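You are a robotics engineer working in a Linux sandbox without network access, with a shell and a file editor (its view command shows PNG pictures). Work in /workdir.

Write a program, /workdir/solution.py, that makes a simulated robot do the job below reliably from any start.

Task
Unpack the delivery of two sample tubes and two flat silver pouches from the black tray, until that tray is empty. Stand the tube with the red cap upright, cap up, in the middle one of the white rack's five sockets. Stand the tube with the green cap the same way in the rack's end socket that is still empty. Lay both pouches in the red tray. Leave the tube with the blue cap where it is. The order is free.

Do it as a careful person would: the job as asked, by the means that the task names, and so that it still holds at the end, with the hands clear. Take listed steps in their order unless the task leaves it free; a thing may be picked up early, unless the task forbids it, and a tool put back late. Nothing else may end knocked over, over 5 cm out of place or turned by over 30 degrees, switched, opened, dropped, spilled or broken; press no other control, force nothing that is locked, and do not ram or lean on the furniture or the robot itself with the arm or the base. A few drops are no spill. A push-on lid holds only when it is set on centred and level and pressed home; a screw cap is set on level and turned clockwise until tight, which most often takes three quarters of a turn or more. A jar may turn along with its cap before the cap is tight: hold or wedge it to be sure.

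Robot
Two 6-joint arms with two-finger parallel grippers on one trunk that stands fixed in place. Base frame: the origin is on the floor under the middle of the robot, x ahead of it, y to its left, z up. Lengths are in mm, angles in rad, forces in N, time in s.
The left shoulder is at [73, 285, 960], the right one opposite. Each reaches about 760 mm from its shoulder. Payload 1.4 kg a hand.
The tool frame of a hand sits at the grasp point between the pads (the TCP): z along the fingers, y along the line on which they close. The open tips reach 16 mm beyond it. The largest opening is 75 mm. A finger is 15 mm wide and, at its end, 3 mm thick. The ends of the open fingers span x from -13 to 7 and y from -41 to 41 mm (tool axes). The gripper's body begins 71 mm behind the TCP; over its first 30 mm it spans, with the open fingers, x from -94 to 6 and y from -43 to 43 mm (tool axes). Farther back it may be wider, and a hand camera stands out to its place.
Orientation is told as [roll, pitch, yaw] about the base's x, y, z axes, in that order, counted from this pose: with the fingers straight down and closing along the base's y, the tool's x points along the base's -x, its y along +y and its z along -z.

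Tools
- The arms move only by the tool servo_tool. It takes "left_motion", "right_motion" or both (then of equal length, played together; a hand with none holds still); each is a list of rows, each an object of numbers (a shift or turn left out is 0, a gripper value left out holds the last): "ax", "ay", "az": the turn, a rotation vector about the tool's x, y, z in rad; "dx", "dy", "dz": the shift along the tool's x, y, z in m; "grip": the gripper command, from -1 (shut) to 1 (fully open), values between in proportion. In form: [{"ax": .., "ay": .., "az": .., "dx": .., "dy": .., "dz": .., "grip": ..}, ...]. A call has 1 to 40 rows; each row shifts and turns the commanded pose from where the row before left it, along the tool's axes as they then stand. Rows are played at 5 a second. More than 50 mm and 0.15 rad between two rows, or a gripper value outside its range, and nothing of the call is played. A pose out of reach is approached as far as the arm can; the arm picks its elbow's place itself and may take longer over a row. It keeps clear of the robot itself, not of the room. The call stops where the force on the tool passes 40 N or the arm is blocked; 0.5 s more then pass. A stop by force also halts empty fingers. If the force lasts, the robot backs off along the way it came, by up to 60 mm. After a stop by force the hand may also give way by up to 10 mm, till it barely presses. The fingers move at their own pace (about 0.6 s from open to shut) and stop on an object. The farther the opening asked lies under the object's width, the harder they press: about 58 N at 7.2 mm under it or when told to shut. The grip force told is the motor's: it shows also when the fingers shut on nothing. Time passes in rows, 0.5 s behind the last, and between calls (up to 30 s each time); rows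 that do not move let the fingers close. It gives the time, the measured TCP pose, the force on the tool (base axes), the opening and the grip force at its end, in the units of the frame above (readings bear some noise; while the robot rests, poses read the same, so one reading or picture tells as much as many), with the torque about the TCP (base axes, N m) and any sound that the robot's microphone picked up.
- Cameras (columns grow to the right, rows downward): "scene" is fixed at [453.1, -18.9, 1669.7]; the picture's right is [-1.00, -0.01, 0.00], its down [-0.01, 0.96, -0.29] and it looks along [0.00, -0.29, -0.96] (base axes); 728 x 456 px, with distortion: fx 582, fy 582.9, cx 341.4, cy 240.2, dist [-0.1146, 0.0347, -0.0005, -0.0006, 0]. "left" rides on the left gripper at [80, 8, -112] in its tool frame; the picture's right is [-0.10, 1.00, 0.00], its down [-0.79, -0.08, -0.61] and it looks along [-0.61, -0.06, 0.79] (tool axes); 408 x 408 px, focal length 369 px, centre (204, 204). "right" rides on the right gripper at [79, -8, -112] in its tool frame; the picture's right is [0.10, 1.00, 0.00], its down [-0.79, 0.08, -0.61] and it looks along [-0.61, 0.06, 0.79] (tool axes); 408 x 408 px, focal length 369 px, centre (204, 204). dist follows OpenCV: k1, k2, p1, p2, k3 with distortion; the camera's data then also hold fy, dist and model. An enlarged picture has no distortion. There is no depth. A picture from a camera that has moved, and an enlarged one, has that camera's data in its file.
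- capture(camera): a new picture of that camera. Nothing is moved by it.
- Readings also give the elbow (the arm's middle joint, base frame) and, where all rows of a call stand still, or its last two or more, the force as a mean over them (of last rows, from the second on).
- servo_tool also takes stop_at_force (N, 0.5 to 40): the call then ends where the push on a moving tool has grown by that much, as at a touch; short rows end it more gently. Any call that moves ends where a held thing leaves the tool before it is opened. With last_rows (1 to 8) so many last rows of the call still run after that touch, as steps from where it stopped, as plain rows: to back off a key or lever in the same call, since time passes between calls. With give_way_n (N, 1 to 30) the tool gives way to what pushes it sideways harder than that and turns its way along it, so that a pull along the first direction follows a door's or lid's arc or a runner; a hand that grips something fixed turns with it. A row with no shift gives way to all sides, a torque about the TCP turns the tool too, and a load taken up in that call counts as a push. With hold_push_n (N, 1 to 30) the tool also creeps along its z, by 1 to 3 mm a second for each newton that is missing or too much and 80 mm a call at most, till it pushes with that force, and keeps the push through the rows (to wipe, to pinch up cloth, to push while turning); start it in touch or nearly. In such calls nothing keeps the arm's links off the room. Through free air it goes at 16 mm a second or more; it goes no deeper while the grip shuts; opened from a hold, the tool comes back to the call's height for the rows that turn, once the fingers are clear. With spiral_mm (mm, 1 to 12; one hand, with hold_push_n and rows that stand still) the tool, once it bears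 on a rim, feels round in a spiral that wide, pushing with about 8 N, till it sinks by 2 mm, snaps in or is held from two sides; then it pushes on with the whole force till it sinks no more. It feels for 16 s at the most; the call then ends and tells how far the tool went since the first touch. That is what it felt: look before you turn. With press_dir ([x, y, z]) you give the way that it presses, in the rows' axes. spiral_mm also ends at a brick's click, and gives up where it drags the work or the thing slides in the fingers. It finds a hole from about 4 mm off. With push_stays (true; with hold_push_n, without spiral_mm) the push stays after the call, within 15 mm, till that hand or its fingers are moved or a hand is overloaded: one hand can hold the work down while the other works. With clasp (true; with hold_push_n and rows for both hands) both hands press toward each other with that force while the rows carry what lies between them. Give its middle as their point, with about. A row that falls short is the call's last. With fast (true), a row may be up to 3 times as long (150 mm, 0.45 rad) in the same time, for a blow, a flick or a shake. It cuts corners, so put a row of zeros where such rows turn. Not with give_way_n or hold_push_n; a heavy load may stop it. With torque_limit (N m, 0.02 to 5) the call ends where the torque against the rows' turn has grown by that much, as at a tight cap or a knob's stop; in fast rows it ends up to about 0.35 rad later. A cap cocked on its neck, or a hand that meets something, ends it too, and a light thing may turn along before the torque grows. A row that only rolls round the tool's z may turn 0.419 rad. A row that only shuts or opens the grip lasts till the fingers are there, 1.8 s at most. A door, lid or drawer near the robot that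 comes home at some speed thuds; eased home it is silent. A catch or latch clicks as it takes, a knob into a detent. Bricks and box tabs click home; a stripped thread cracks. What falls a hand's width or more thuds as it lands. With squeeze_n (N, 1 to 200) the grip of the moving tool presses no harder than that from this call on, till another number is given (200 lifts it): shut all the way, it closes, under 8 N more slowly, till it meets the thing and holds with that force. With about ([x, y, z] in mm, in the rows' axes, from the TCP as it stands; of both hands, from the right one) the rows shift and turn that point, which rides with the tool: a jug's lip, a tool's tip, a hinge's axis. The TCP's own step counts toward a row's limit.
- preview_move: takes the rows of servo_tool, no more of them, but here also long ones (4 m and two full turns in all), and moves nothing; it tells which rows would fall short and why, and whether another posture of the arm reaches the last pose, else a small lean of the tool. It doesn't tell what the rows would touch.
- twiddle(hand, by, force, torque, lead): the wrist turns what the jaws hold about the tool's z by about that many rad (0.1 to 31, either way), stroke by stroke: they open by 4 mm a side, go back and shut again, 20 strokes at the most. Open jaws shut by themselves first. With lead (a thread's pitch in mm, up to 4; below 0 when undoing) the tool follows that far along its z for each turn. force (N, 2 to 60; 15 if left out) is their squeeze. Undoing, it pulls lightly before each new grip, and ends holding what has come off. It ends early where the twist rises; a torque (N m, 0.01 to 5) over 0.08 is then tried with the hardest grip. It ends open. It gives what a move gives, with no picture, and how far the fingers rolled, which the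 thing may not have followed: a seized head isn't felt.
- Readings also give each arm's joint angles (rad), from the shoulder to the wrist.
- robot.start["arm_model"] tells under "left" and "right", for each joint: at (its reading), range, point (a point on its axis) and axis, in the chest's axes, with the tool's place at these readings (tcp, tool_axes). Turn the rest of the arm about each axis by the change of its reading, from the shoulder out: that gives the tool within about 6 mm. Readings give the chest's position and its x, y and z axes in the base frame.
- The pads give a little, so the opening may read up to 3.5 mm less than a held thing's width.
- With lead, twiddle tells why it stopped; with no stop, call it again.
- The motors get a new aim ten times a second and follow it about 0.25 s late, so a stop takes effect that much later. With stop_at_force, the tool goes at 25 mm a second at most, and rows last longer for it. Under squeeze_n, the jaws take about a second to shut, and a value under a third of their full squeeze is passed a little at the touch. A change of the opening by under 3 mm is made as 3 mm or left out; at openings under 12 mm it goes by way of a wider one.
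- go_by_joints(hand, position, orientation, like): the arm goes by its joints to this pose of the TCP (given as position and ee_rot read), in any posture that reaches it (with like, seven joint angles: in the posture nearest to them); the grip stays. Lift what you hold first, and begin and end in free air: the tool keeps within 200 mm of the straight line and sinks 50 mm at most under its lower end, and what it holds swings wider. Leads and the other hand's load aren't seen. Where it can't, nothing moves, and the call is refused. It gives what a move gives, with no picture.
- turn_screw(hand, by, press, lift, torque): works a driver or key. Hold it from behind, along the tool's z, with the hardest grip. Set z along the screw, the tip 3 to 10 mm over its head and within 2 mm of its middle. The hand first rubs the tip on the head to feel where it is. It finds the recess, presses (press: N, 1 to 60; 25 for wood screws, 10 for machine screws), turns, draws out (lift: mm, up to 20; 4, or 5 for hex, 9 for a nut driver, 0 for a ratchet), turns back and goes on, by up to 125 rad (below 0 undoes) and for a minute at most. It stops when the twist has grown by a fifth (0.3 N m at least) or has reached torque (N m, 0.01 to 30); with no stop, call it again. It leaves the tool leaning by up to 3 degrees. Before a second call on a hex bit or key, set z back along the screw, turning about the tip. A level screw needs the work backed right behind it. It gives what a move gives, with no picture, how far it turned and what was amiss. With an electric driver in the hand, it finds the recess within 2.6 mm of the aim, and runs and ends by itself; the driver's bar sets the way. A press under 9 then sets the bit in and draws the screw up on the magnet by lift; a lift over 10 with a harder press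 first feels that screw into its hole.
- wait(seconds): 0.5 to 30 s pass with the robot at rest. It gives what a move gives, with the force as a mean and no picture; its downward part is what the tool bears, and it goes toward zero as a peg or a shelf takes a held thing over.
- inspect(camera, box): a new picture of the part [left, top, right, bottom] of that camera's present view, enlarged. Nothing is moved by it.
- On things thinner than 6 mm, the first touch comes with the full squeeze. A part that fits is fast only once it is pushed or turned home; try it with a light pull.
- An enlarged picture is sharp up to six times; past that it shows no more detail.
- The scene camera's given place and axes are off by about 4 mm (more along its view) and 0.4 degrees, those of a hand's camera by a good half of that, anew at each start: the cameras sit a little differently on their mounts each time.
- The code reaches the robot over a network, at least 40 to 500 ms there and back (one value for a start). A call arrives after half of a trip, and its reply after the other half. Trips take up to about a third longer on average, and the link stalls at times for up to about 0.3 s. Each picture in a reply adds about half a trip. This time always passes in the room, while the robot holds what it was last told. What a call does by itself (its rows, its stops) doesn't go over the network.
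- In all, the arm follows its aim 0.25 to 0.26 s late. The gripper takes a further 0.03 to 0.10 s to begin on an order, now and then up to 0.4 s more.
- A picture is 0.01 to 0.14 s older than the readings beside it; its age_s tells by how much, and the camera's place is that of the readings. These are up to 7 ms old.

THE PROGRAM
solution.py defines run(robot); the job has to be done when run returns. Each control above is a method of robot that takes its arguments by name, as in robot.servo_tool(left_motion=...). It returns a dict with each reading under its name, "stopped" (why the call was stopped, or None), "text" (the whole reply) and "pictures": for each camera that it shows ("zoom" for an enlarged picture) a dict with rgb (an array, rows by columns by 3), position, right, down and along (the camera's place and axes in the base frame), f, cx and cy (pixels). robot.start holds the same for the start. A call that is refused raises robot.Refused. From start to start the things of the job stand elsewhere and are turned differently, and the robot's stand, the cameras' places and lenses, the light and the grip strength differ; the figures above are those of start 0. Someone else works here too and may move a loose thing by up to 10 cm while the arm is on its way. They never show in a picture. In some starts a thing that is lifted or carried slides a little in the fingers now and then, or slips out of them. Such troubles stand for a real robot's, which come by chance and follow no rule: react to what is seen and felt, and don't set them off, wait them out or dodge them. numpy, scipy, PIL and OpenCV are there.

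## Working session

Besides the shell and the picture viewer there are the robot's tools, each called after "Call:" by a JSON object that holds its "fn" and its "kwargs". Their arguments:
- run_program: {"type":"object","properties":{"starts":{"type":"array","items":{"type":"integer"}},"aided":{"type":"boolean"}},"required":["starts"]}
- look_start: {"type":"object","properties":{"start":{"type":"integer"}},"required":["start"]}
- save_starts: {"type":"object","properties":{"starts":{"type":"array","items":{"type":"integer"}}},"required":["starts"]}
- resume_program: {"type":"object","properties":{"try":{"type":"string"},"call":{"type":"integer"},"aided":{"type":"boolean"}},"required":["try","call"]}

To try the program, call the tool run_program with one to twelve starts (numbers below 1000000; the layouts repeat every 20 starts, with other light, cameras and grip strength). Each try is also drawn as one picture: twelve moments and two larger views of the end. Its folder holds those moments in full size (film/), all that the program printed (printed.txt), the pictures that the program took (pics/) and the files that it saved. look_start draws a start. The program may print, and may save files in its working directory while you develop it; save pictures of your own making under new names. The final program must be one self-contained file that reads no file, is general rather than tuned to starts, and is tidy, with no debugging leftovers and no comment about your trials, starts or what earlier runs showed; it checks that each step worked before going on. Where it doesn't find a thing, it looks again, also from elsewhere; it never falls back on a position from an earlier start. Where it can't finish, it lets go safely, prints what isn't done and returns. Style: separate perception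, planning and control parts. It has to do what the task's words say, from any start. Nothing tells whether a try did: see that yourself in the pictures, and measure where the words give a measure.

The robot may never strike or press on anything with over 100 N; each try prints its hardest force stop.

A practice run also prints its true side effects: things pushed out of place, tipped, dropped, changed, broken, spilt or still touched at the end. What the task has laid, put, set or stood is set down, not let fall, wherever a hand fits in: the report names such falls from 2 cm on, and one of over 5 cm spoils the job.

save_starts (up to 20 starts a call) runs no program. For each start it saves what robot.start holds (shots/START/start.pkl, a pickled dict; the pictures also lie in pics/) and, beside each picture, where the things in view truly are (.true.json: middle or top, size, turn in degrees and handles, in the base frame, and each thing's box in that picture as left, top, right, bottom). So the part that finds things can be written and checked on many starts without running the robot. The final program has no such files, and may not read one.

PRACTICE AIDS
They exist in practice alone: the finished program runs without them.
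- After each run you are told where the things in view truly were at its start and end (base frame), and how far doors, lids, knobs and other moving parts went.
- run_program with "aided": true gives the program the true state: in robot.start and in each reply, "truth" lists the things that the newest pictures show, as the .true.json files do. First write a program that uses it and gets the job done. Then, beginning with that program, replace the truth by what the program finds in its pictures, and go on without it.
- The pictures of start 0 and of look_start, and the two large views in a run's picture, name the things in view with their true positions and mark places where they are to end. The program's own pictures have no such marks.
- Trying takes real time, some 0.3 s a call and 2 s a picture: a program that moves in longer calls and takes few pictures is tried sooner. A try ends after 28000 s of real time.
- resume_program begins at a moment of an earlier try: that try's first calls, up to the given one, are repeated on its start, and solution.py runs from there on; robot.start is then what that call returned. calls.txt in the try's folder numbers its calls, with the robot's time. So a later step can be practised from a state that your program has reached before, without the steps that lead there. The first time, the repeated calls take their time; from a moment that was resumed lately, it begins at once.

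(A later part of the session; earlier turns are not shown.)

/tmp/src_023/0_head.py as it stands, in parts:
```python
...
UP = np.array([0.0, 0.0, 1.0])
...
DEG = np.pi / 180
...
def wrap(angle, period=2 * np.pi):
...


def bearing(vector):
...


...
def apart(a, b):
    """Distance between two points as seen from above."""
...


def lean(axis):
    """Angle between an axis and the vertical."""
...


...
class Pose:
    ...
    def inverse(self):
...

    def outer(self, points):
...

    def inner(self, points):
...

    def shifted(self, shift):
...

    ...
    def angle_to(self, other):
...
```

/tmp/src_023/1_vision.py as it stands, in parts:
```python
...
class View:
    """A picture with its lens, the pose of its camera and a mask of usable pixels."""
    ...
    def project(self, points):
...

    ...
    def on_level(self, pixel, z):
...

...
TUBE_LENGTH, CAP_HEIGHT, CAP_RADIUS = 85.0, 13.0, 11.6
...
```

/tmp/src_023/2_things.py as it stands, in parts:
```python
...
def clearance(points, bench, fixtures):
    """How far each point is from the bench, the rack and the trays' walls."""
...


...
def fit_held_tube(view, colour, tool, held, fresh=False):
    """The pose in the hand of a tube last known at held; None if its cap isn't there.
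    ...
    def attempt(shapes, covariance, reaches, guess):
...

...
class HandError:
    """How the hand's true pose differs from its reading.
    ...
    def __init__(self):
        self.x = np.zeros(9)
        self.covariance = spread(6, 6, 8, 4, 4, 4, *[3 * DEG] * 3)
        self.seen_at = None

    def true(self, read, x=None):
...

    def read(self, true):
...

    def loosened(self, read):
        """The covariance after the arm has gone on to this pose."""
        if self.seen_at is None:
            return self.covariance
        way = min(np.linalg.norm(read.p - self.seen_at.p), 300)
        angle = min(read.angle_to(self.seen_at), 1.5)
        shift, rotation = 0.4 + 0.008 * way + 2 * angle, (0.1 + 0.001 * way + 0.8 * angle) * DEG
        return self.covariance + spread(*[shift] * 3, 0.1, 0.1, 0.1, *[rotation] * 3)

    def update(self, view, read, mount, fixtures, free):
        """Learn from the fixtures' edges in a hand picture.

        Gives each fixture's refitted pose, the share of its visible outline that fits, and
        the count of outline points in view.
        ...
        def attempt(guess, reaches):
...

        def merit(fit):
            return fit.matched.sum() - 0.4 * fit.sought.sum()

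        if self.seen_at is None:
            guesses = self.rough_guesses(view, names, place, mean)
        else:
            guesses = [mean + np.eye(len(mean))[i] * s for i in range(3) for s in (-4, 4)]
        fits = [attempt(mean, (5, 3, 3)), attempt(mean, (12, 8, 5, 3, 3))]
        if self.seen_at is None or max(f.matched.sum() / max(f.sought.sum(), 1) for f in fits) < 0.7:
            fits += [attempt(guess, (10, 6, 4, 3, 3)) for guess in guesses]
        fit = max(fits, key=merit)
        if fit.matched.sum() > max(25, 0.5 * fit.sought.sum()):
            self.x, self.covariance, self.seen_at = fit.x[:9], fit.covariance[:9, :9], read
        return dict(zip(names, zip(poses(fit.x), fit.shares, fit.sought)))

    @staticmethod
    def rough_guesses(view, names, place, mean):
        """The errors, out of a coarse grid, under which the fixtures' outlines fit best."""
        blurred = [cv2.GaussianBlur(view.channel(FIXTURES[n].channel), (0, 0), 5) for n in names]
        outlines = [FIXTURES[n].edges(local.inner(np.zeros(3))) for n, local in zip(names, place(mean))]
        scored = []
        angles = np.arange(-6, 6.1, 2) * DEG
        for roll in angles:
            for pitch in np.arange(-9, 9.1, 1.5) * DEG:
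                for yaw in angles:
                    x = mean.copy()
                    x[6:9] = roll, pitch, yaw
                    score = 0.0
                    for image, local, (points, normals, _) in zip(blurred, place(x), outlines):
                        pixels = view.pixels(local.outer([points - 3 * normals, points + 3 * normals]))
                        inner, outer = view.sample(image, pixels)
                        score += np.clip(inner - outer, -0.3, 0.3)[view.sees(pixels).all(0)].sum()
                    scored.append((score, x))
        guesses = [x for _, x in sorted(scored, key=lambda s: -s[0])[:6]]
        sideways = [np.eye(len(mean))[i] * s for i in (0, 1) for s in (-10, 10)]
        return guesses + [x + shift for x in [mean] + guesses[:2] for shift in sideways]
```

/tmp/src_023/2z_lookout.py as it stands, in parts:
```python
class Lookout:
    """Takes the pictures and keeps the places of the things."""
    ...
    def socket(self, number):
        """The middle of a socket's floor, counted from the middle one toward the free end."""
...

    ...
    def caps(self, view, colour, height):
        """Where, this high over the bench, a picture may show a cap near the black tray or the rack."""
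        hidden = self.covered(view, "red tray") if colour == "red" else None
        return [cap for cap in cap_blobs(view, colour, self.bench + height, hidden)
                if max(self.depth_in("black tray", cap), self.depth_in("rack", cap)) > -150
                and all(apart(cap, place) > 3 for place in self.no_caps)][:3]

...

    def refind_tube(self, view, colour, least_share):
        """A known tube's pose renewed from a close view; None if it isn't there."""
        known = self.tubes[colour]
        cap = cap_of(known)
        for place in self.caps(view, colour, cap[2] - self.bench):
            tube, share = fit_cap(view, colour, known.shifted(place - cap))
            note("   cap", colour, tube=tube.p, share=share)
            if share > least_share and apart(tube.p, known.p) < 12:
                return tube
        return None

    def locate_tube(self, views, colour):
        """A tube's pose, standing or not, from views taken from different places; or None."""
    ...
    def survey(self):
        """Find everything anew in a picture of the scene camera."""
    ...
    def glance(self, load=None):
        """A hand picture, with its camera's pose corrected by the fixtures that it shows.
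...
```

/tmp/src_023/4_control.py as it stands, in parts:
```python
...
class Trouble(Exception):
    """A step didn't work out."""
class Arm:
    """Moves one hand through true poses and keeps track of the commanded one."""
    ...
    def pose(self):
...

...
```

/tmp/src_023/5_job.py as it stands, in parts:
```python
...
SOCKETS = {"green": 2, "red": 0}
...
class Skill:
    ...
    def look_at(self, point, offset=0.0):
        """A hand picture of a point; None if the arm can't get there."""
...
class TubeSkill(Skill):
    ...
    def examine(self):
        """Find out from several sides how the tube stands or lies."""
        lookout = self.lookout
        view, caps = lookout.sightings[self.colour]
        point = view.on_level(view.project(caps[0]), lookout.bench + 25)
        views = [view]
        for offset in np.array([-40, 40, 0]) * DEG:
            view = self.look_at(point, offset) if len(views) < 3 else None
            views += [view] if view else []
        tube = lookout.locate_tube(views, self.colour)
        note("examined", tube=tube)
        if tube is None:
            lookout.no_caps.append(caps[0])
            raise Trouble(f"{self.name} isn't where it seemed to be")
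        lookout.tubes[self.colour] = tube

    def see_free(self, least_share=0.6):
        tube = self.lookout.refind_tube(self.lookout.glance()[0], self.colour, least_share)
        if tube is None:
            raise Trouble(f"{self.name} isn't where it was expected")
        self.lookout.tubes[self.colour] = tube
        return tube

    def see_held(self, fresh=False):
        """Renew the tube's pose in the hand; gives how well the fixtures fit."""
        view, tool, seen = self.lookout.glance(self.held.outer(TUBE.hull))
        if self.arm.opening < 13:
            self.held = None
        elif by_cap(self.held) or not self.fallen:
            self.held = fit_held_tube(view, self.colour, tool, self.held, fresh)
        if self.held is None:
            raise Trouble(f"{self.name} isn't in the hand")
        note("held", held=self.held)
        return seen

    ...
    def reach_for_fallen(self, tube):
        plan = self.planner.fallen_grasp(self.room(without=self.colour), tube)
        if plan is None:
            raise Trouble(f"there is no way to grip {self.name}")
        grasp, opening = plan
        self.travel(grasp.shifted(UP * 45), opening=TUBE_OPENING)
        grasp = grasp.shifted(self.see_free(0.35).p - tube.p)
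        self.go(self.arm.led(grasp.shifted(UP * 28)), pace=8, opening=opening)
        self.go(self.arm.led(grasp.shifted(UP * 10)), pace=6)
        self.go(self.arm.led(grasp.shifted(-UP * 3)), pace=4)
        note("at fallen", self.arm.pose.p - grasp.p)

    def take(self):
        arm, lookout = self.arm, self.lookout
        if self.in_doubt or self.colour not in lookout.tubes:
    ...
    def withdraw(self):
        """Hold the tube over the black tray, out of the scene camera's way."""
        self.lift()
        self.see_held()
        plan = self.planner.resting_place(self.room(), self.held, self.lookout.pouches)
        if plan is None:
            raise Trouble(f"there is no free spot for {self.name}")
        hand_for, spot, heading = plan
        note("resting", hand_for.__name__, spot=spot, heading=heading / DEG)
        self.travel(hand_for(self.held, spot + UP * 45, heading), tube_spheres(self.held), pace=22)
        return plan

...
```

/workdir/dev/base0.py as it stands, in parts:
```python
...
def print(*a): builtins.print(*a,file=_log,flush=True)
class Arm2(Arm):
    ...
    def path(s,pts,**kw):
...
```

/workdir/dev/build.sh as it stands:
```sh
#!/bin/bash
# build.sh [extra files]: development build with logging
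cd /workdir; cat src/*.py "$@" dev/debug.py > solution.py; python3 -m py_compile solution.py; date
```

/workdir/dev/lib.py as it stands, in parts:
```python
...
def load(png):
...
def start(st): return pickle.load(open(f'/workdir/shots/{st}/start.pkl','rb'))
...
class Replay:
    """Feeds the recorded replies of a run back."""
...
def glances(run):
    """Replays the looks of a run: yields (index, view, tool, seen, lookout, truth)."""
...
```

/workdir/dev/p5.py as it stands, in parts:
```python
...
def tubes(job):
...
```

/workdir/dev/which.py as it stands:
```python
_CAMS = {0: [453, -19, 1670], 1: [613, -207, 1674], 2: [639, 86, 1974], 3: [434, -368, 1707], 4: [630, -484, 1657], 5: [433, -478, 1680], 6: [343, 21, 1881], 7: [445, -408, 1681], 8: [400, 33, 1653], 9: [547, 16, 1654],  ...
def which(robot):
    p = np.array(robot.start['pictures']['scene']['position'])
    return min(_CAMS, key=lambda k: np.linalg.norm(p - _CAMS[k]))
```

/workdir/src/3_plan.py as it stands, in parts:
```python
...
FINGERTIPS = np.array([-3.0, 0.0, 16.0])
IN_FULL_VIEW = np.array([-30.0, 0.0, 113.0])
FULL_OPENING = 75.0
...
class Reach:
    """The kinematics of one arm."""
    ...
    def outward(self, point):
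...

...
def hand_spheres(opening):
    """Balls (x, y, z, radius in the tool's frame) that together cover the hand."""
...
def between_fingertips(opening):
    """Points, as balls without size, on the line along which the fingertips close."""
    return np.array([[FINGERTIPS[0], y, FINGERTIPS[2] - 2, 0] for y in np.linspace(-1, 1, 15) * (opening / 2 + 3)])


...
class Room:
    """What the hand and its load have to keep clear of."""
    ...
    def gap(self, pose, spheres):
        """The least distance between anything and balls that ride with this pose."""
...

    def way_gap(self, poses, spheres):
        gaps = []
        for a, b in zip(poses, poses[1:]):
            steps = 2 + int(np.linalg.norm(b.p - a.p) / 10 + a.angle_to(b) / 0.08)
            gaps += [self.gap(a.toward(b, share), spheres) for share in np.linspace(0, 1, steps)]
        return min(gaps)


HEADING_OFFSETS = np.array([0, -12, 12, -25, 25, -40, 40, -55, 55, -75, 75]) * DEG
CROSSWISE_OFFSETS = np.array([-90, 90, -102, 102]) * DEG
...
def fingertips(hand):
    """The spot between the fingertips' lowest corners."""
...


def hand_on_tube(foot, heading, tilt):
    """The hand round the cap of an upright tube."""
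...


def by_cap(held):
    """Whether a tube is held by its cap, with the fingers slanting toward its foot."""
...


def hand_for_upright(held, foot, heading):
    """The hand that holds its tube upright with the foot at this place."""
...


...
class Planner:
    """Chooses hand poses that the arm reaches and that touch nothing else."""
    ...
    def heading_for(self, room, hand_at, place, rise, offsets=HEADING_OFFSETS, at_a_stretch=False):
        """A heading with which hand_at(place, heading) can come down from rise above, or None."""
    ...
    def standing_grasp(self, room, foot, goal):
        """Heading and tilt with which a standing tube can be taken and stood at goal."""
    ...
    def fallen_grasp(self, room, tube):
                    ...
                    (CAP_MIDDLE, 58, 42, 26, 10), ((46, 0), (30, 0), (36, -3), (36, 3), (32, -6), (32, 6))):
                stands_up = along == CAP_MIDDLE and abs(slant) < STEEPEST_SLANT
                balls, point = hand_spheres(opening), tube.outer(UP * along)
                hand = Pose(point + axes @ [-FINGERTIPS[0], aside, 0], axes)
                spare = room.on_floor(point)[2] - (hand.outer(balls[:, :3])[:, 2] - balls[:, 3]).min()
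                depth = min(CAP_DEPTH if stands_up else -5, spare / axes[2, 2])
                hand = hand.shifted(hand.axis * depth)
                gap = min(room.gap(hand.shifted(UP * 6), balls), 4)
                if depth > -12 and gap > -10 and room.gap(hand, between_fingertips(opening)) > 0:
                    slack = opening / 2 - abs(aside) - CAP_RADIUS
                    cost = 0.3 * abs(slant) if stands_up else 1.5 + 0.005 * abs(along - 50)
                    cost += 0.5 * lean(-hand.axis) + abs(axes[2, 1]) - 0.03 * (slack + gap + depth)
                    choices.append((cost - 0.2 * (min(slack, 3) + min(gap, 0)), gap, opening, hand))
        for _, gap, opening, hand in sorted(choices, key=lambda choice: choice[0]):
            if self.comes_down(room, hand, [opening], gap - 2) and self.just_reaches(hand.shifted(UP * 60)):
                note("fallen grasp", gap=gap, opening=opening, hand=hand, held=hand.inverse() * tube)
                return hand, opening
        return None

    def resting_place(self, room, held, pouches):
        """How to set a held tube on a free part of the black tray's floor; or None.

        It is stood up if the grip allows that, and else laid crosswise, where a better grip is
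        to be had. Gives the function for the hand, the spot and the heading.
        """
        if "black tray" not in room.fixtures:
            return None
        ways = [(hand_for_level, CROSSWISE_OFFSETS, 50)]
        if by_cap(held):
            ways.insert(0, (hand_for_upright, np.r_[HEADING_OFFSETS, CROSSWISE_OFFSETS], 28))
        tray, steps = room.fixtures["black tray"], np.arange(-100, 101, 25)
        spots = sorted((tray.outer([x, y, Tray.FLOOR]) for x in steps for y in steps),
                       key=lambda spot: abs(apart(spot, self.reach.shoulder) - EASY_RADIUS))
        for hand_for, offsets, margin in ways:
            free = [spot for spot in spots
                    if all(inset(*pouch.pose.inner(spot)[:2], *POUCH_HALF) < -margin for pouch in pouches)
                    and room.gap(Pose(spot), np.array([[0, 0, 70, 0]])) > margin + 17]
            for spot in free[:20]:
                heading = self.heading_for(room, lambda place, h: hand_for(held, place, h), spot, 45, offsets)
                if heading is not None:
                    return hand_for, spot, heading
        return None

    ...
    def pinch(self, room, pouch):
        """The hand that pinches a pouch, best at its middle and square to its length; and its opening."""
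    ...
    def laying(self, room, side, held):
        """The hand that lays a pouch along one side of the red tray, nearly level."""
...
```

View /tmp/m.png

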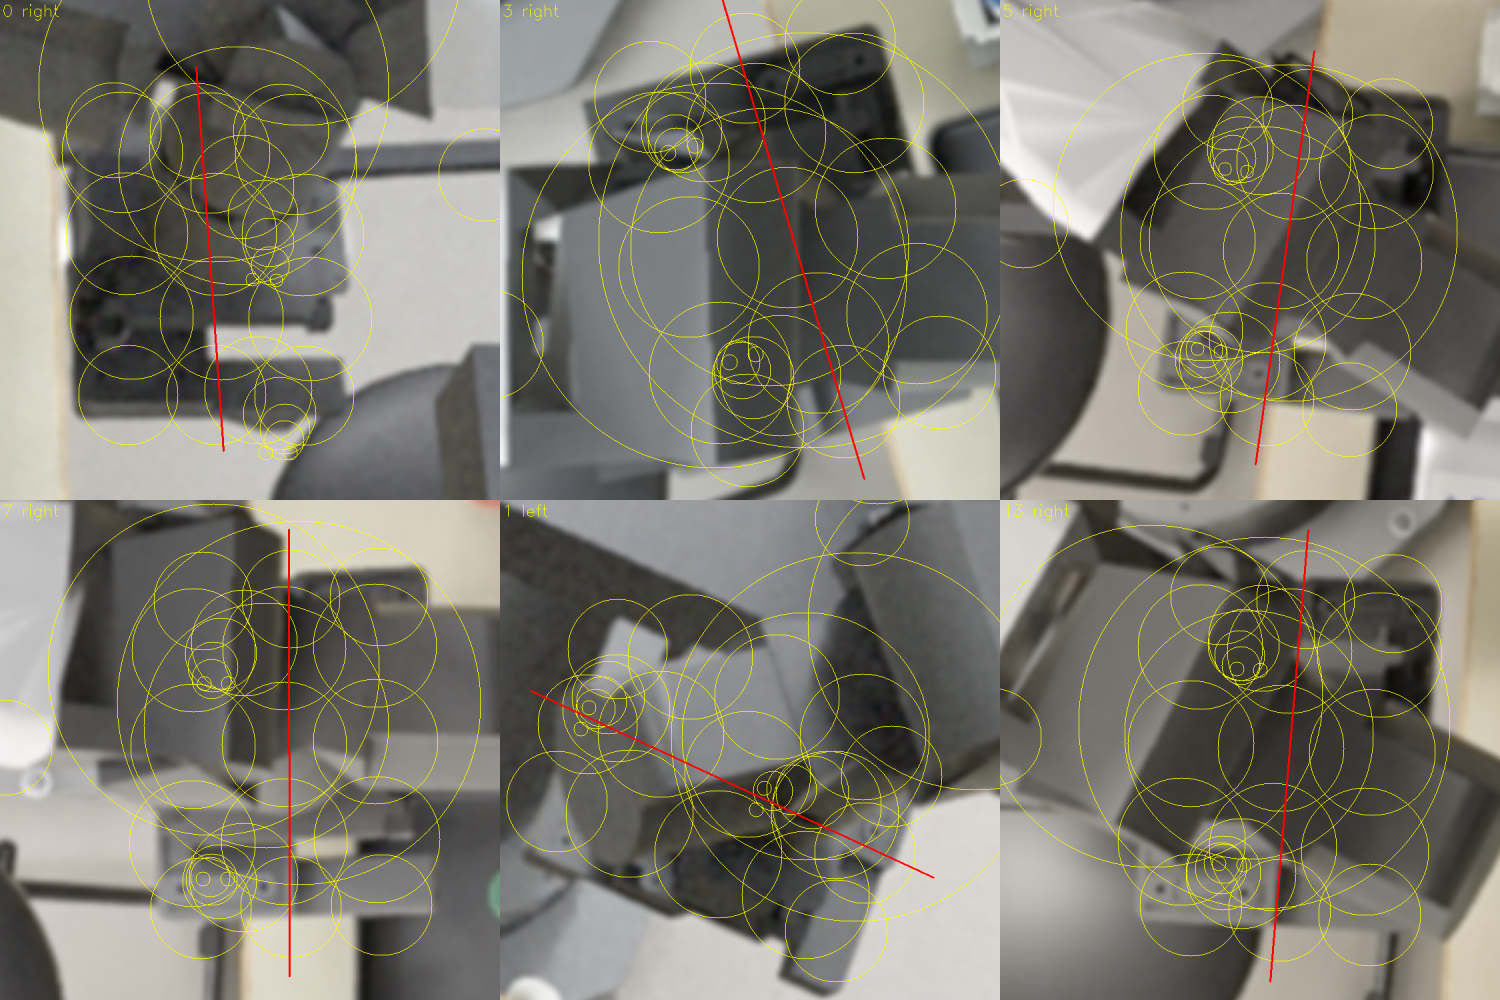

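```bash
cd /workdir; python3 -c "
import json
for t in json.load(open('shots/0/pics/000_scene.true.json'))['things']: print({k:v for k,v in t.items() if k!='box'})" | cut -c1-220 | head -20
cat > /tmp/t13.py <<'Q'
exec(open('/workdir/dev/lib.py').read())
def note(*a,**k): pass
import glob
# plan the normal route from the first survey of recorded runs
seen={}
for run in sorted(glob.glob('/workdir/runs/0[12]*_start*'),reverse=True):
    st=int(run.split('start')[1])%20
    if st not in seen and os.path.exists(run+'/calls.pkl'): seen[st]=os.path.basename(run)
cache='/tmp/layouts.pkl'
if not os.path.exists(cache):
    D={}
    for st,run in sorted(seen.items()):
        r=Replay(run); c=r.calls; arm=Arm(r,'right'); lk=Lookout(r,arm)
        i=[k for k,x in enumerate(c) if x[0]=='capture' and x[1]['camera']=='scene'][0]
        arm.reply=c[i-1][2] if 'right_position' in c[i-1][2] else arm.reply
        v=View(c[i][2]['pictures']['scene']); lk.scene=lambda: v; lk.survey()
        s={k:r.start[k] for k in ('arm_model','chest position','chest axes')}
        D[st]=dict(start=s,bench=lk.bench,fixtures=lk.fixtures,tubes=lk.tubes,pouches=lk.pouches,sock={c:lk.socket(n) for c,n in SOCKETS.items()})
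    pickle.dump(D,open(cache,'wb'))
D=pickle.load(open(cache,'rb'))
for st,d in D.items():
    pl=Planner(Reach(d['start'],'right'),HandError()); tubes=dict(d['tubes']); out=f'{st}:'
    for c in SOCKETS:
        t=tubes.pop(c); room=Room(d['bench'],d['fixtures'],tubes.values()); g=pl.standing_grasp(room,t.p,d['sock'][c])
        if g is None: out+=f' {c} NONE'; continue
        h,tilt=g; hand=hand_on_tube(t.p,h,tilt); held=hand.inverse()*t
        h2=pl.heading_for(room,lambda f,x:hand_for_upright(held,f,x),d['sock'][c],55,at_a_stretch=True)
        e=hand_for_upright(held,d['sock'][c],h2)
        out+=f" {c[0]} {(h-pl.reach.outward(t.p))/DEG:.0f}/{tilt/DEG:.0f}/{(h2-pl.reach.outward(d['sock'][c]))/DEG:.0f} gap{room.gap(hand,hand_spheres(50)):.0f},{room.gap(e,hand_spheres(50)):.0f}"
        tubes[c]=Pose(d['sock'][c])
    room=Room(d['bench'],d['fixtures'],tubes.values()); tray=d['fixtures']['red tray']; side=np.sign(tray.inner(pl.reach.shoulder)[1])
    for p in sorted(d['pouches'],key=lambda p:apart(p.pose.p,pl.reach.shoulder)):
        g=pl.pinch(room,p)
        if g is None: out+=' pinch NONE'; continue
        hand,op=g; l=pl.laying(room,side,hand.inverse()*p.pose); side=-side
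        out+=f" | {op:.0f} t{lean(-hand.axis)/DEG:.0f} o{apart(fingertips(hand),p.pose.p):.0f} "+('NONE' if l is None else f"t{lean(-l.axis)/DEG:.0f} y{tray.inner(fingertips(l))[1]:.0f}")
    print(out)
Q
python3 /tmp/t13.py > /tmp/new.txt; cp src/3_plan.py /tmp/3new.py; cp /tmp/src_023/3_plan.py src/3_plan.py; python3 /tmp/t13.py > /tmp/old.txt; cp /tmp/3new.py src/3_plan.py; cat /tmp/new.txt; diff /tmp/old.txt /tmp/new.txt | grep '^<'
```

```text
{'name': 'suspension tube', 'centre': [600.0, -410.0, 786.0], 'size': [22.0, 22.0, 85.0], 'yaw': 0.0, 'tilt': 0, 'foot_top_z': [744.0, 829.0]}
{'name': 'tube rack third socket', 'top': [540.0, -300.0, 745.0], 'size': [28.0, 28.0], 'yaw': 0.0}
{'name': 'suspension tube', 'centre': [480.0, -410.0, 786.0], 'size': [22.0, 22.0, 85.0], 'yaw': 0.0, 'tilt': 0, 'foot_top_z': [744.0, 829.0]}
{'name': 'tube rack fifth socket', 'top': [620.0, -300.0, 745.0], 'size': [28.0, 28.0], 'yaw': 0.0}
{'name': 'sample pouch', 'centre': [475.0, -550.0, 750.0], 'corners': [[525.0, -481.0, 753.0], [426.0, -481.0, 754.0], [425.0, -619.0, 754.0], [524.0, -619.0, 753.0]], 'top_z': 756.0}
{'name': 'tested tray', 'centre': [508.0, -150.0, 755.0], 'size': [180.0, 140.0, 30.0], 'yaw': 94.0, 'tilt': 0, 'foot_top_z': [740.0, 770.0]}
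{'name': 'sample pouch', 'centre': [605.0, -550.0, 750.0], 'corners': [[647.0, -476.0, 753.0], [549.0, -487.0, 754.0], [563.0, -624.0, 754.0], [661.0, -614.0, 753.0]], 'top_z': 756.0}
{'name': 'particle sizer power switch', 'centre': [485.0, 60.0, 820.0], 'handles': [[485.0, 54.0, 807.0]], 'moves': 'turns', 'axis': [-1.0, 0.0, 0.0], 'pivot': [485.0, 60.0, 820.0], 'now': 7.0, 'shut_open': [-7.0, 7.0]}
{'name': 'suspension tube', 'centre': [460.0, -300.0, 787.0], 'size': [22.0, 22.0, 85.0], 'yaw': 0.0, 'tilt': 0, 'foot_top_z': [745.0, 830.0]}
{'name': 'waste hose', 'centre': [405.0, 66.0, 641.0], 'corners': [[390.0, 289.0, 423.0], [316.0, 33.0, 586.0], [326.0, -45.0, 710.0], [614.0, 45.0, 785.0]], 'top_z': 785.0}
{'name': 'tube rack', 'centre': [540.0, -300.0, 760.0], 'size': [214.0, 60.0, 40.0], 'yaw': 0.0, 'tilt': 0, 'foot_top_z': [740.0, 780.0]}
{'name': 'accessory tray', 'centre': [540.0, -500.0, 754.0], 'size': [280.0, 300.0, 28.0], 'yaw': 0.0, 'tilt': 0, 'foot_top_z': [740.0, 768.0]}
{'name': 'supply hose', 'centre': [382.0, 175.0, 609.0], 'corners': [[401.0, 485.0, 423.0], [400.0, 485.0, 404.0], [333.0, -4.0, 736.0], [526.0, 45.0, 785.0]], 'top_z': 785.0}
0: g 0/31/0 gap45,25 r 0/28/0 gap43,24 | 75 t4 o0 t4 y-22 | 75 t38 o0 t36 y22
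1: g 0/28/0 gap45,24 r 0/25/0 gap44,24 | 75 t0 o0 t12 y-22 | 75 t32 o0 t32 y22
2: g 0/19/0 gap44,23 r 0/16/0 gap43,23 | 75 t0 o0 t4 y-22 | 75 t26 o0 t24 y22
3: g 0/28/0 gap45,24 r 0/25/0 gap44,24 | 75 t0 o0 t0 y-22 | 75 t34 o0 t36 y22
4: g 0/28/0 gap44,24 r 0/25/0 gap43,24 | 75 t0 o0 t0 y-22 | 75 t36 o0 t36 y22
5: g 0/19/0 gap43,23 r 0/16/0 gap43,23 | 75 t0 o0 t0 y-22 | 75 t26 o0 t24 y22
6: g 0/16/0 gap44,23 r 0/16/0 gap43,23 | 75 t0 o0 t0 y-22 | 75 t34 o0 t36 y22
7: g 0/19/0 gap42,23 r 0/16/0 gap41,23 | 75 t0 o0 t4 y-22 | 75 t24 o0 t24 y22
8: g 0/16/0 gap44,23 r 0/16/0 gap43,23 | 75 t0 o0 t0 y-22 | 75 t26 o0 t24 y22
9: g 0/28/0 gap43,24 r 0/25/0 gap42,24 | 75 t0 o0 t0 y-22 | 75 t32 o0 t32 y22
10: g 0/19/0 gap45,23 r 0/19/0 gap44,23 | 75 t0 o0 t8 y-22 | 75 t30 o0 t28 y22
11: g 0/16/0 gap44,23 r 0/19/0 gap44,23 | 75 t0 o0 t0 y22 | 75 t32 o0 t32 y-22
12: g 0/25/0 gap44,24 r 0/25/0 gap44,24 | 75 t0 o0 t12 y-22 | 75 t34 o0 t36 y22
15: g 0/16/0 gap43,23 r 0/16/0 gap42,23 | 75 t0 o0 t0 y22 | 75 t18 o0 t16 y-22
17: g 0/16/0 gap42,23 r 0/16/0 gap42,23 | 75 t0 o0 t0 y-22 | 75 t22 o0 t20 y22
```

```bash
cd /workdir; python3 - <<'Q'
def sub(p,a,b):
    s=open(p).read(); assert s.count(a)==1,(p,a,s.count(a)); open(p,'w').write(s.replace(a,b))
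p='src/2_things.py'
sub(p,"(0.1 + 0.001 * way + 0.8 * angle) * DEG","(0.1 + 0.001 * way + 1.3 * angle) * DEG")
sub(p,"""        if self.seen_at is None:
            guesses = self.rough_guesses(view, names, place, mean)
        else:
            guesses = [mean + np.eye(len(mean))[i] * s for i in range(3) for s in (-4, 4)]
        fits = [attempt(mean, (5, 3, 3)), attempt(mean, (12, 8, 5, 3, 3))]
        if self.seen_at is None or max(f.matched.sum() / max(f.sought.sum(), 1) for f in fits) < 0.7:
            fits += [attempt(guess, (10, 6, 4, 3, 3)) for guess in guesses]
        fit = max(fits, key=merit)
        if fit.matched.sum() > max(25, 0.5 * fit.sought.sum()):
            self.x, self.covariance, self.seen_at = fit.x[:9], fit.covariance[:9, :9], read
""","""        fits = [attempt(mean, (5, 3, 3)), attempt(mean, (12, 8, 5, 3, 3))]
        if self.seen_at is None or max(f.matched.sum() / max(f.sought.sum(), 1) for f in fits) < 0.7:
            guesses = [mean + np.eye(len(mean))[i] * s for i in range(3) for s in (-4, 4)]
            if self.seen_at is None or read.angle_to(self.seen_at) > 25 * DEG:
                guesses += self.rough_guesses(view, names, place, mean)
            fits += [attempt(guess, (10, 6, 4, 3, 3)) for guess in guesses]
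        fit = max(fits, key=merit)
        self.confirmed = fit.matched.sum() > max(25, 0.5 * fit.sought.sum())
        if self.confirmed:
            self.x, self.covariance, self.seen_at = fit.x[:9], fit.covariance[:9, :9], read
""")
sub(p,"        self.seen_at = None\n","        self.seen_at, self.confirmed = None, False\n")
sub(p,"x[6:9] = roll, pitch, yaw","x[6:9] += roll, pitch, yaw")
Q
cat > /tmp/t14.py <<'Q'
exec(open('/workdir/dev/lib.py').read())
log=[]
def note(*a,**k):
    if a[0]=='glance': log.append(k)
for run in sys.argv[1:]:
    log.clear(); t0=time.time()
    idx=[i for i,*_ in glances(run)]
    sh=[sum(a*b for a,b in k['seen'].values())/max(1,sum(b for a,b in k['seen'].values())) for k in log]
    print(run,len(log),'bad',[i for i,k in zip(idx,log) if not k['good']],'mean %.3f'%np.mean(sh),'r range',np.ptp([k['r'] for k in log],axis=0).round(1),round(time.time()-t0))
Q
R="022_start0 022_start1 022_start4 022_start5 022_start6 022_start9 019_start26 019_start27 019_start30"
python3 /tmp/t14.py $R; cp src/2_things.py /tmp/2new.py; cp /tmp/src_023/2_things.py src/; echo OLD;  python3 /tmp/t14.py $R; cp /tmp/2new.py src/2_things.py
```

```text
022_start0 45 bad [139, 145] mean 0.814 r range [ 6.6  9.4 13.5] 19
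022_start1 74 bad [25, 30, 32] mean 0.847 r range [5.2 3.5 4. ] 13
022_start4 42 bad [35, 114, 119] mean 0.782 r range [3.3 3.8 3.2] 10
022_start5 44 bad [] mean 0.827 r range [3.3 3.3 1.7] 8
022_start6 119 bad [24, 29, 31, 33, 45, 50, 52, 97, 102, 104, 106, 118, 123, 138, 158, 179, 194, 196, 234, 236, 250, 255, 257, 258, 259, 280, 306, 314, 316, 321, 323, 325, 333, 337, 342, 344, 392, 401, 406, 408] mean 0.725 r range [ 7.8 10.4  7.8] 50
022_start9 42 bad [115] mean 0.888 r range [5.6 3.7 3.9] 11
019_start26 25 bad [190] mean 0.908 r range [3.1 1.5 2.4] 5
019_start27 21 bad [] mean 0.785 r range [3.4 0.8 1.9] 5
019_start30 19 bad [] mean 0.873 r range [1.4 1.  1.2] 4
OLD
022_start0 45 bad [23, 33, 43, 67, 88, 112, 122, 132, 139, 145, 147, 149] mean 0.722 r range [3.6 1.6 3.8] 7
022_start1 74 bad [25, 30, 32] mean 0.825 r range [4.5 3.3 3.9] 8
022_start4 42 bad [35, 45, 114, 119] mean 0.783 r range [1.8 2.3 1.1] 6
022_start5 44 bad [] mean 0.824 r range [2.9 3.1 2.9] 6
022_start6 119 bad [24, 29, 31, 33, 43, 45, 50, 52, 64, 85, 87, 95, 97, 102, 106, 116, 118, 123, 133, 138, 158, 172, 179, 187, 189, 194, 196, 199, 209, 218, 225, 234, 236, 273, 275, 280, 282, 283, 285, 299, 306, 314, 316, 321, 323, 325, 333, 335, 337, 342, 344, 355, 357, 359, 361, 369, 373, 381, 385, 388, 399, 401, 406, 408, 410] mean 0.599 r range [4.  4.9 5.3] 17
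022_start9 42 bad [75, 77, 85, 87, 95, 97, 105, 107, 115] mean 0.779 r range [5.  1.8 3.6] 7
019_start26 25 bad [190] mean 0.905 r range [2.8 1.2 2.4] 4
019_start27 21 bad [] mean 0.784 r range [3.1 0.7 2. ] 5
019_start30 19 bad [] mean 0.874 r range [1.3 0.8 1.1] 4
```

```bash
cd /workdir; cat > /tmp/t15.py <<'Q'
exec(open('/workdir/dev/lib.py').read())
log=[]
def note(*a,**k):
    if a[0]=='glance': log.append(k)
for i,v,tool,seen,lk,truth in glances(sys.argv[1]):
    k=log[-1]; h=bearing(-tool.R[:,0])-lk.arm.reach.outward(tool.p)
    if i<int(sys.argv[2]): print(i,int(k['good']),'h%.0f t%.0f'%(wrap(h)/DEG,lean(-tool.axis)/DEG),k['x'].round(),k['r'].round(1),{n[:3]:(float(a),b) for n,(a,b) in k['seen'].items()})
Q
python3 /tmp/t15.py 022_start0 160
```

```text
5 1 h3 t14 [ 7. -6.  4. -3. -3. -0.] [ 1.5 -2.7 -1.8] {'bla': (1.0, 46), 'red': (0.82, 34), 'rac': (0.93, 241)}
7 1 h0 t30 [ 6. -6.  8. -5. -3. -0.] [ 1.  -2.4 -1.8] {'bla': (1.0, 52), 'red': (0.0, 0), 'rac': (0.55, 170)}
9 1 h0 t31 [ 6. -6.  8. -5. -3. -0.] [ 0.9 -2.5 -1.7] {'bla': (1.0, 50), 'red': (0.0, 0), 'rac': (0.54, 81)}
12 1 h-0 t31 [ 5. -7.  8. -5. -3.  0.] [ 0.9 -2.5 -1.6] {'bla': (1.0, 56), 'red': (0.0, 0), 'rac': (0.6, 74)}
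16 1 h0 t31 [ 4. -6.  7. -5. -2.  0.] [ 0.7 -2.4 -1.7] {'bla': (1.0, 15), 'red': (0.0, 0), 'rac': (0.89, 28)}
21 1 h-44 t8 [ 6. -7.  6. -5. -2. -0.] [-0.2 -2.7 -1.6] {'bla': (1.0, 78), 'red': (0.0, 0), 'rac': (0.88, 64)}
23 1 h46 t8 [ -4. -15.  12.  -2.   3.   0.] [ 3.9 -1.7 -1.4] {'bla': (0.93, 43), 'red': (0.91, 11), 'rac': (0.58, 194)}
25 1 h-32 t37 [ -1. -15.   8.  -1.   4.  -0.] [-1.9 -3.  -0.4] {'bla': (0.81, 65), 'red': (0.0, 0), 'rac': (0.0, 0)}
31 1 h-43 t8 [  3. -14.   6.  -1.   4.   1.] [-0.8 -2.8 -1.5] {'bla': (0.99, 79), 'red': (0.0, 0), 'rac': (0.91, 58)}
33 1 h47 t7 [ -2. -18.  14.   0.   5.   1.] [ 3.6 -1.6 -1.4] {'bla': (0.86, 37), 'red': (1.0, 7), 'rac': (0.57, 167)}
35 1 h-38 t32 [  4. -17.  11.   1.   6.   0.] [-0.7 -2.  -0.8] {'bla': (0.98, 41), 'red': (0.0, 0), 'rac': (0.0, 0)}
41 1 h-44 t8 [  4. -16.   8.   1.   6.   1.] [-0.2 -2.6 -1.5] {'bla': (1.0, 79), 'red': (0.0, 0), 'rac': (0.96, 55)}
43 1 h47 t7 [ -1. -19.  14.   2.   7.   1.] [ 3.5 -1.4 -1.5] {'bla': (0.79, 38), 'red': (1.0, 9), 'rac': (0.54, 172)}
45 1 h-48 t37 [-13. -17.  14.   1.   5.  -1.] [-2.2 -2.   0.3] {'bla': (0.96, 89), 'red': (0.0, 0), 'rac': (0.0, 0)}
51 1 h2 t29 [ -9. -16.  17.   1.   5.  -0.] [ 1.  -4.  -0.8] {'bla': (0.98, 50), 'red': (0.0, 0), 'rac': (0.57, 42)}
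53 1 h-0 t31 [ -8. -15.  16.   1.   5.  -0.] [ 1.4 -4.1 -0.8] {'bla': (0.95, 41), 'red': (0.0, 0), 'rac': (0.99, 7)}
56 1 h-1 t30 [ -7. -14.  14.   0.   5.  -0.] [ 1.4 -4.4 -0.7] {'bla': (1.0, 43), 'red': (0.0, 0), 'rac': (1.0, 8)}
60 1 h1 t29 [  8. -11.  10.  -0.   4.   0.] [ 1.2 -2.6 -1.7] {'bla': (1.0, 28), 'red': (1.0, 12), 'rac': (0.97, 155)}
65 1 h-44 t8 [  4. -14.   9.  -1.   4.   1.] [-0.3 -2.3 -1.5] {'bla': (0.99, 90), 'red': (0.0, 0), 'rac': (0.93, 44)}
67 1 h45 t7 [ 11. -13.   7.  -1.   3.   0.] [ 2.3 -0.8 -2.1] {'bla': (1.0, 36), 'red': (0.83, 6), 'rac': (0.54, 190)}
69 1 h-13 t29 [  7. -13.  10.  -1.   2.  -0.] [ 0.4 -2.4 -1.1] {'bla': (1.0, 66), 'red': (0.0, 0), 'rac': (0.0, 0)}
74 1 h-13 t31 [  7. -12.  12.  -1.   2.  -0.] [ 0.4 -2.4 -1.2] {'bla': (0.99, 64), 'red': (0.0, 0), 'rac': (0.0, 0)}
76 1 h-13 t29 [  7. -12.  11.  -1.   2.  -0.] [ 0.4 -2.2 -1.2] {'bla': (1.0, 77), 'red': (0.0, 0), 'rac': (0.0, 0)}
78 1 h-97 t55 [ 6. -5. 13. -1.  2.  1.] [ 3.  -5.3 -3.5] {'bla': (0.84, 63), 'red': (0.74, 10), 'rac': (0.74, 181)}
86 1 h-47 t9 [ 4. -6.  7. -1.  2.  2.] [-0.2 -3.4 -1.4] {'bla': (1.0, 64), 'red': (0.0, 0), 'rac': (0.0, 0)}
88 1 h46 t9 [  3. -13.   3.  -0.   1.   2.] [ 2.8 -2.8 -1.9] {'bla': (1.0, 55), 'red': (0.0, 0), 'rac': (0.54, 13)}
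90 1 h0 t16 [  0. -11.   5.  -0.   1.   2.] [ 1.3 -4.  -0.9] {'bla': (1.0, 69), 'red': (0.0, 0), 'rac': (1.0, 21)}
92 1 h0 t17 [  1. -10.   6.  -0.   1.   2.] [ 1.2 -4.  -0.9] {'bla': (0.98, 43), 'red': (0.0, 0), 'rac': (0.0, 2)}
95 1 h0 t17 [ 1. -9.  5. -0.  1.  2.] [ 1.  -4.  -0.8] {'bla': (0.85, 39), 'red': (0.0, 0), 'rac': (0.0, 1)}
98 1 h4 t17 [  6. -11.   8.  -0.   1.   2.] [ 1.  -3.4 -1.6] {'bla': (1.0, 27), 'red': (0.83, 25), 'rac': (0.47, 169)}
100 1 h0 t17 [  8. -10.   9.  -0.   1.   2.] [ 1.1 -3.1 -1.7] {'bla': (1.0, 37), 'red': (0.95, 19), 'rac': (0.65, 171)}
106 1 h0 t15 [ 9. -9.  8. -0.  1.  3.] [ 1.3 -2.6 -1.8] {'bla': (1.0, 21), 'red': (0.95, 24), 'rac': (0.8, 228)}
110 1 h-45 t8 [  7. -12.   9.  -0.   1.   3.] [ 0.2 -2.8 -1.6] {'bla': (0.98, 80), 'red': (0.0, 0), 'rac': (0.89, 38)}
112 1 h46 t7 [ -3. -16.  16.   0.   2.   3.] [ 3.2 -1.6 -1.4] {'bla': (0.74, 39), 'red': (0.88, 8), 'rac': (0.57, 182)}
114 1 h-43 t41 [  7. -18.  12.   0.   2.   2.] [-1.9 -1.3  0.1] {'bla': (1.0, 57), 'red': (0.0, 0), 'rac': (0.0, 0)}
120 1 h-43 t8 [  6. -14.  10.   1.   2.   2.] [-0.7 -2.5 -1.3] {'bla': (0.99, 83), 'red': (0.0, 0), 'rac': (0.95, 44)}
122 1 h48 t7 [ -4. -18.  16.   1.   3.   2.] [ 3.1 -1.6 -1.5] {'bla': (0.84, 38), 'red': (1.0, 8), 'rac': (0.57, 162)}
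124 1 h-58 t25 [  3. -14.  21.   2.   3.   3.] [ 1.4 -5.3 -1.9] {'bla': (1.0, 36), 'red': (0.0, 0), 'rac': (0.57, 52)}
130 1 h-46 t7 [  6. -14.  19.   2.   3.   3.] [ 0.7 -1.8 -1.5] {'bla': (0.98, 82), 'red': (0.0, 0), 'rac': (0.8, 51)}
132 1 h47 t6 [  8. -14.  20.   2.   3.   2.] [ 4.2 -0.1 -2. ] {'bla': (0.89, 38), 'red': (0.86, 7), 'rac': (0.66, 156)}
134 1 h-60 t7 [  6. -10.  21.   2.   3.   3.] [ 4.4 -4.3 -1.2] {'bla': (0.97, 37), 'red': (0.0, 0), 'rac': (0.9, 27)}
139 0 h-64 t9 [  6. -10.  21.   2.   3.   3.] [ 4.4 -4.3 -1.2] {'bla': (0.09, 26), 'red': (0.0, 0), 'rac': (0.01, 14)}
145 0 h-46 t11 [  6. -10.  21.   2.   3.   3.] [ 4.4 -4.3 -1.2] {'bla': (0.14, 89), 'red': (0.0, 0), 'rac': (0.18, 47)}
147 1 h39 t6 [ -3. -10.  18.   2.   3.   3.] [3.3 0.4 5.3] {'bla': (0.13, 37), 'red': (0.02, 7), 'rac': (0.63, 191)}
149 1 h-52 t37 [ -1. -13.  17.   2.   3.   3.] [ 3.3  4.  10. ] {'bla': (1.0, 68), 'red': (0.0, 0), 'rac': (0.0, 0)}
```

```bash
cd /workdir; python3 - <<'Q'
def sub(p,a,b):
    s=open(p).read(); assert s.count(a)==1,(p,a,s.count(a)); open(p,'w').write(s.replace(a,b))
p='src/3_plan.py'
sub(p,"IN_FULL_VIEW = np.array([-30.0, 0.0, 113.0])","IN_FULL_VIEW = np.array([-55.0, 0.0, 130.0])")
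sub(p,"""    return np.array([[FINGERTIPS[0], y, FINGERTIPS[2] - 2, 0] for y in np.linspace(-1, 1, 15) * (opening / 2 + 3)])
""","""    across = np.linspace(-1, 1, 15) * (opening / 2 + 3)
    return np.array([[x, y, FINGERTIPS[2], 0] for x in (-10, FINGERTIPS[0], 4) for y in across])
""")
sub(p,"""                if depth > -12 and gap > -10 and room.gap(hand, between_fingertips(opening)) > 0:
""","""                pinched = room.wall_gap(hand.shifted(-UP * 6), between_fingertips(opening)) <= 0
                if depth > -12 and gap > -10 and not pinched:
""")
sub(p,"""    def way_gap(self, poses, spheres):
""","""    def wall_gap(self, pose, spheres):
        \"\"\"The least distance between the fixtures and balls that ride with this pose.\"\"\"
        return float((clearance(pose.outer(spheres[:, :3]), -np.inf, self.fixtures) - spheres[:, 3]).min())

    def way_gap(self, poses, spheres):
""")
sub(p,"""    def resting_place(self, room, held, pouches):""","""    def resting_place(self, room, held, pouches, strays):""")
sub(p,"""        It is stood up if the grip allows that, and else laid crosswise, where a better grip is
        to be had. Gives the function for the hand, the spot and the heading.
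""","""        It is stood up if the grip allows that, and else laid crosswise, where a better grip is
        to be had. strays are the caps of tubes that lie about. Gives the function for the hand,
        the spot and the heading.
""")
sub(p,"""        ways = [(hand_for_level, CROSSWISE_OFFSETS, 50)]
""","""        ways = [(hand_for_level, CROSSWISE_OFFSETS, 50), (hand_for_level, HEADING_OFFSETS, 35)]
""")
sub(p,"""                    and room.gap(Pose(spot), np.array([[0, 0, 70, 0]])) > margin + 17]
""","""                    and all(apart(spot, cap) > TUBE_LENGTH for cap in strays)
                    and room.gap(Pose(spot), np.array([[0, 0, 70, 0]])) > margin + 17]
""")
p='src/2z_lookout.py'
sub(p,"and all(apart(cap, place) > 3 for place in self.no_caps)][:3]","and sum(apart(cap, place) < 3 for place in self.no_caps) < 2][:3]")
sub(p,"""    def refind_tube(self""","""    def strays(self, without):
        \"\"\"Where the caps of the other tubes showed that don't seem to stand.\"\"\"
        return [view.on_level(view.project(caps[0]), self.bench + CAP_RADIUS)
                for colour, (view, caps) in self.sightings.items()
                if colour != without and colour not in self.tubes]

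    def refind_tube(self""")
p='src/5_job.py'
sub(p,"""        views = [view]
        for offset in np.array([-40, 40, 0]) * DEG:
            view = self.look_at(point, offset) if len(views) < 3 else None
            views += [view] if view else []
        tube = lookout.locate_tube(views, self.colour)
""","""        sure, unsure = [], []
        for offset in np.array([0, -40, 40]) * DEG:
            close_view = self.look_at(point, offset)
            if close_view:
                (sure if self.arm.error.confirmed else unsure).append(close_view)
        tube = lookout.locate_tube([view] + (sure or unsure), self.colour)
""")
sub(p,"""    def see_free(self, least_share=0.6):
        tube = self.lookout.refind_tube(self.lookout.glance()[0], self.colour, least_share)
""","""    def see_free(self):
        tube = self.lookout.refind_tube(self.lookout.glance()[0], self.colour)
""")
sub(p,"""        elif by_cap(self.held) or not self.fallen:
            self.held = fit_held_tube(view, self.colour, tool, self.held, fresh)
""","""        elif not self.fallen:
            self.held = fit_held_tube(view, self.colour, tool, self.held, fresh)
        elif by_cap(self.held):
            self.held = fit_held_tube(view, self.colour, tool, self.held, fresh) or self.held
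""")
sub(p,"""        grasp = grasp.shifted(self.see_free(0.35).p - tube.p)
""","""        seen = self.lookout.refind_tube(self.lookout.glance()[0], self.colour) or tube
        self.lookout.tubes[self.colour], grasp = seen, grasp.shifted(seen.p - tube.p)
""")
sub(p,"""        note("at fallen", self.arm.pose.p - grasp.p)
""","""        note("at fallen", self.arm.pose.p - grasp.p)
        if self.arm.pose.p[2] > grasp.p[2] + 9:
            raise Trouble(f"the fingers don't get down to {self.name}")
""")
sub(p,"self.planner.resting_place(self.room(), self.held, self.lookout.pouches)","self.planner.resting_place(self.room(), self.held, self.lookout.pouches,\n                                          self.lookout.strays(without=self.colour))")
p='src/2z_lookout.py'
sub(p,"def refind_tube(self, view, colour, least_share):","def refind_tube(self, view, colour):")
sub(p,"if share > least_share and","if share > 0.6 and")
Q
sed -i 's/pouches)$/pouches,[])/' /tmp/t9.py; grep -n resting /tmp/t9.py; python3 /tmp/t9.py
```

```text
15:    r=pl.resting_place(room,between_pads(held),pouches,[])
0 1 cap [  6. 231.  54.] foot [  0. 153.  46.] r 494 op 46 gap 10.9 lean 4 bank -0 cap in hand [-3. -0.  5.] slant -80 ('level', array([-75.,  50.]), -90) 0.6 0.0
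1 0 cap [ 35. 163.  12.] foot [-43. 156.  12.] r 519 op 32 gap -6.6 lean 31 bank 30 cap in hand [-55.  -6.  20.] slant 100 ('level', array([-50.,  75.]), -90) 0.6 0.0
1 1 cap [-74. 125.  16.] foot [  5. 125.  16.] r 409 op 36 gap -1.8 lean 31 bank 10 cap in hand [-3.  3. 11.] slant -60 ('upright', array([-50.,  75.]), -102) 0.6 0.0
2 1 cap [-55.  24.  16.] foot [-28.  98.  16.] r 420 op 46 gap 10.0 lean 30 bank 0 cap in hand [-3. -0.  6.] slant -60 ('upright', array([-25.,  50.]), -102) 0.6 0.1
4 0 cap [-89.  41.  16.] foot [-18.  75.  16.] r 425 op 46 gap 10.0 lean 30 bank -0 cap in hand [-3. -0.  6.] slant -60 ('upright', array([-50., 100.]), -102) 0.6 0.1
4 1 cap [157. 162.  12.] foot [141.  87.  28.] r 640 NONE 3.3
5 0 cap [-37. 138.  75.] foot [-37. 177.   7.] r 403 op 46 gap 30.9 lean 0 bank 0 cap in hand [-3. -0. -6.] slant 30 ('upright', array([-25.,  50.]), 0) 0.8 0.0
5 1 cap [111. 164.  12.] foot [ 33. 156.  20.] r 548 op 32 gap -7.0 lean 26 bank 10 cap in hand [-3. -6.  8.] slant 120 ('level', array([-25.,  75.]), -90) 0.7 0.0
6 0 cap [-124.   74.   16.] foot [-79.  10.  16.] r 346 op 46 gap 2.5 lean 0 bank 0 cap in hand [34.  0.  5.] slant -90 ('level', array([-25.,  75.]), -90) 0.7 0.0
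6 1 cap [-2. 20. 16.] foot [25. 93. 16.] r 480 op 46 gap 10.0 lean 30 bank 0 cap in hand [-3. -0.  6.] slant -60 ('upright', array([-25.,  75.]), -102) 0.7 0.1
7 0 cap [-12.  82.  16.] foot [-32. 153.  40.] r 431 op 46 gap 17.0 lean 2 bank 0 cap in hand [-22.   0.  12.] slant 110 ('level', array([ 0., 75.]), -90) 0.5 0.0
7 1 cap [144. 186.  11.] foot [ 67. 172.  11.] r 584 op 46 gap 1.8 lean 30 bank -0 cap in hand [-3.  0.  6.] slant 120 ('level', array([ 0., 75.]), -90) 1.3 0.0
8 0 cap [-150.  162.   12.] foot [-71. 162.  12.] r 278 op 46 gap 2.0 lean 31 bank 10 cap in hand [-3.  0. 11.] slant -60 ('upright', array([  0., 100.]), -102) 0.7 0.0
9 0 cap [-88.  93.  16.] foot [-13. 113.  16.] r 397 op 46 gap 10.0 lean 30 bank 0 cap in hand [-3. -0.  6.] slant -60 ('upright', array([-50.,  75.]), -102) 0.7 0.1
9 1 cap [ 52. 134.  72.] foot [ 52. 173.   4.] r 532 op 46 gap 26.3 lean 10 bank -10 cap in hand [-3. -0. -6.] slant -30 ('upright', array([-50.,  75.]), -90) 0.9 0.1
10 0 cap [122.  17.  16.] foot [82. 84. 16.] r 598 op 46 gap 2.8 lean 30 bank -0 cap in hand [-35.   0.  24.] slant 120 ('level', array([-25.,  75.]), -90) 0.9 0.0
10 1 cap [38. 84. 16.] foot [109. 117.  16.] r 496 op 46 gap 10.0 lean 30 bank -0 cap in hand [-3. -0.  6.] slant -60 ('upright', array([-25.,  75.]), -102) 0.7 0.1
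15 0 cap [-149.  161.   12.] foot [-71. 162.  12.] r 280 op 46 gap 1.2 lean 31 bank -10 cap in hand [-3.  0. 11.] slant -60 ('upright', array([-0., 50.]), -102) 0.7 0.1
15 1 cap [177. 168.  12.] foot [100. 154.  12.] r 606 op 46 gap 6.0 lean 30 bank -0 cap in hand [-21.   0.  16.] slant 120 ('level', array([-0., 75.]), -90) 1.1 0.0
```

```bash
cd /workdir; dev/build.sh dev/which.py dev/p10.py
```

```text
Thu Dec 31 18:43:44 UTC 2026
```

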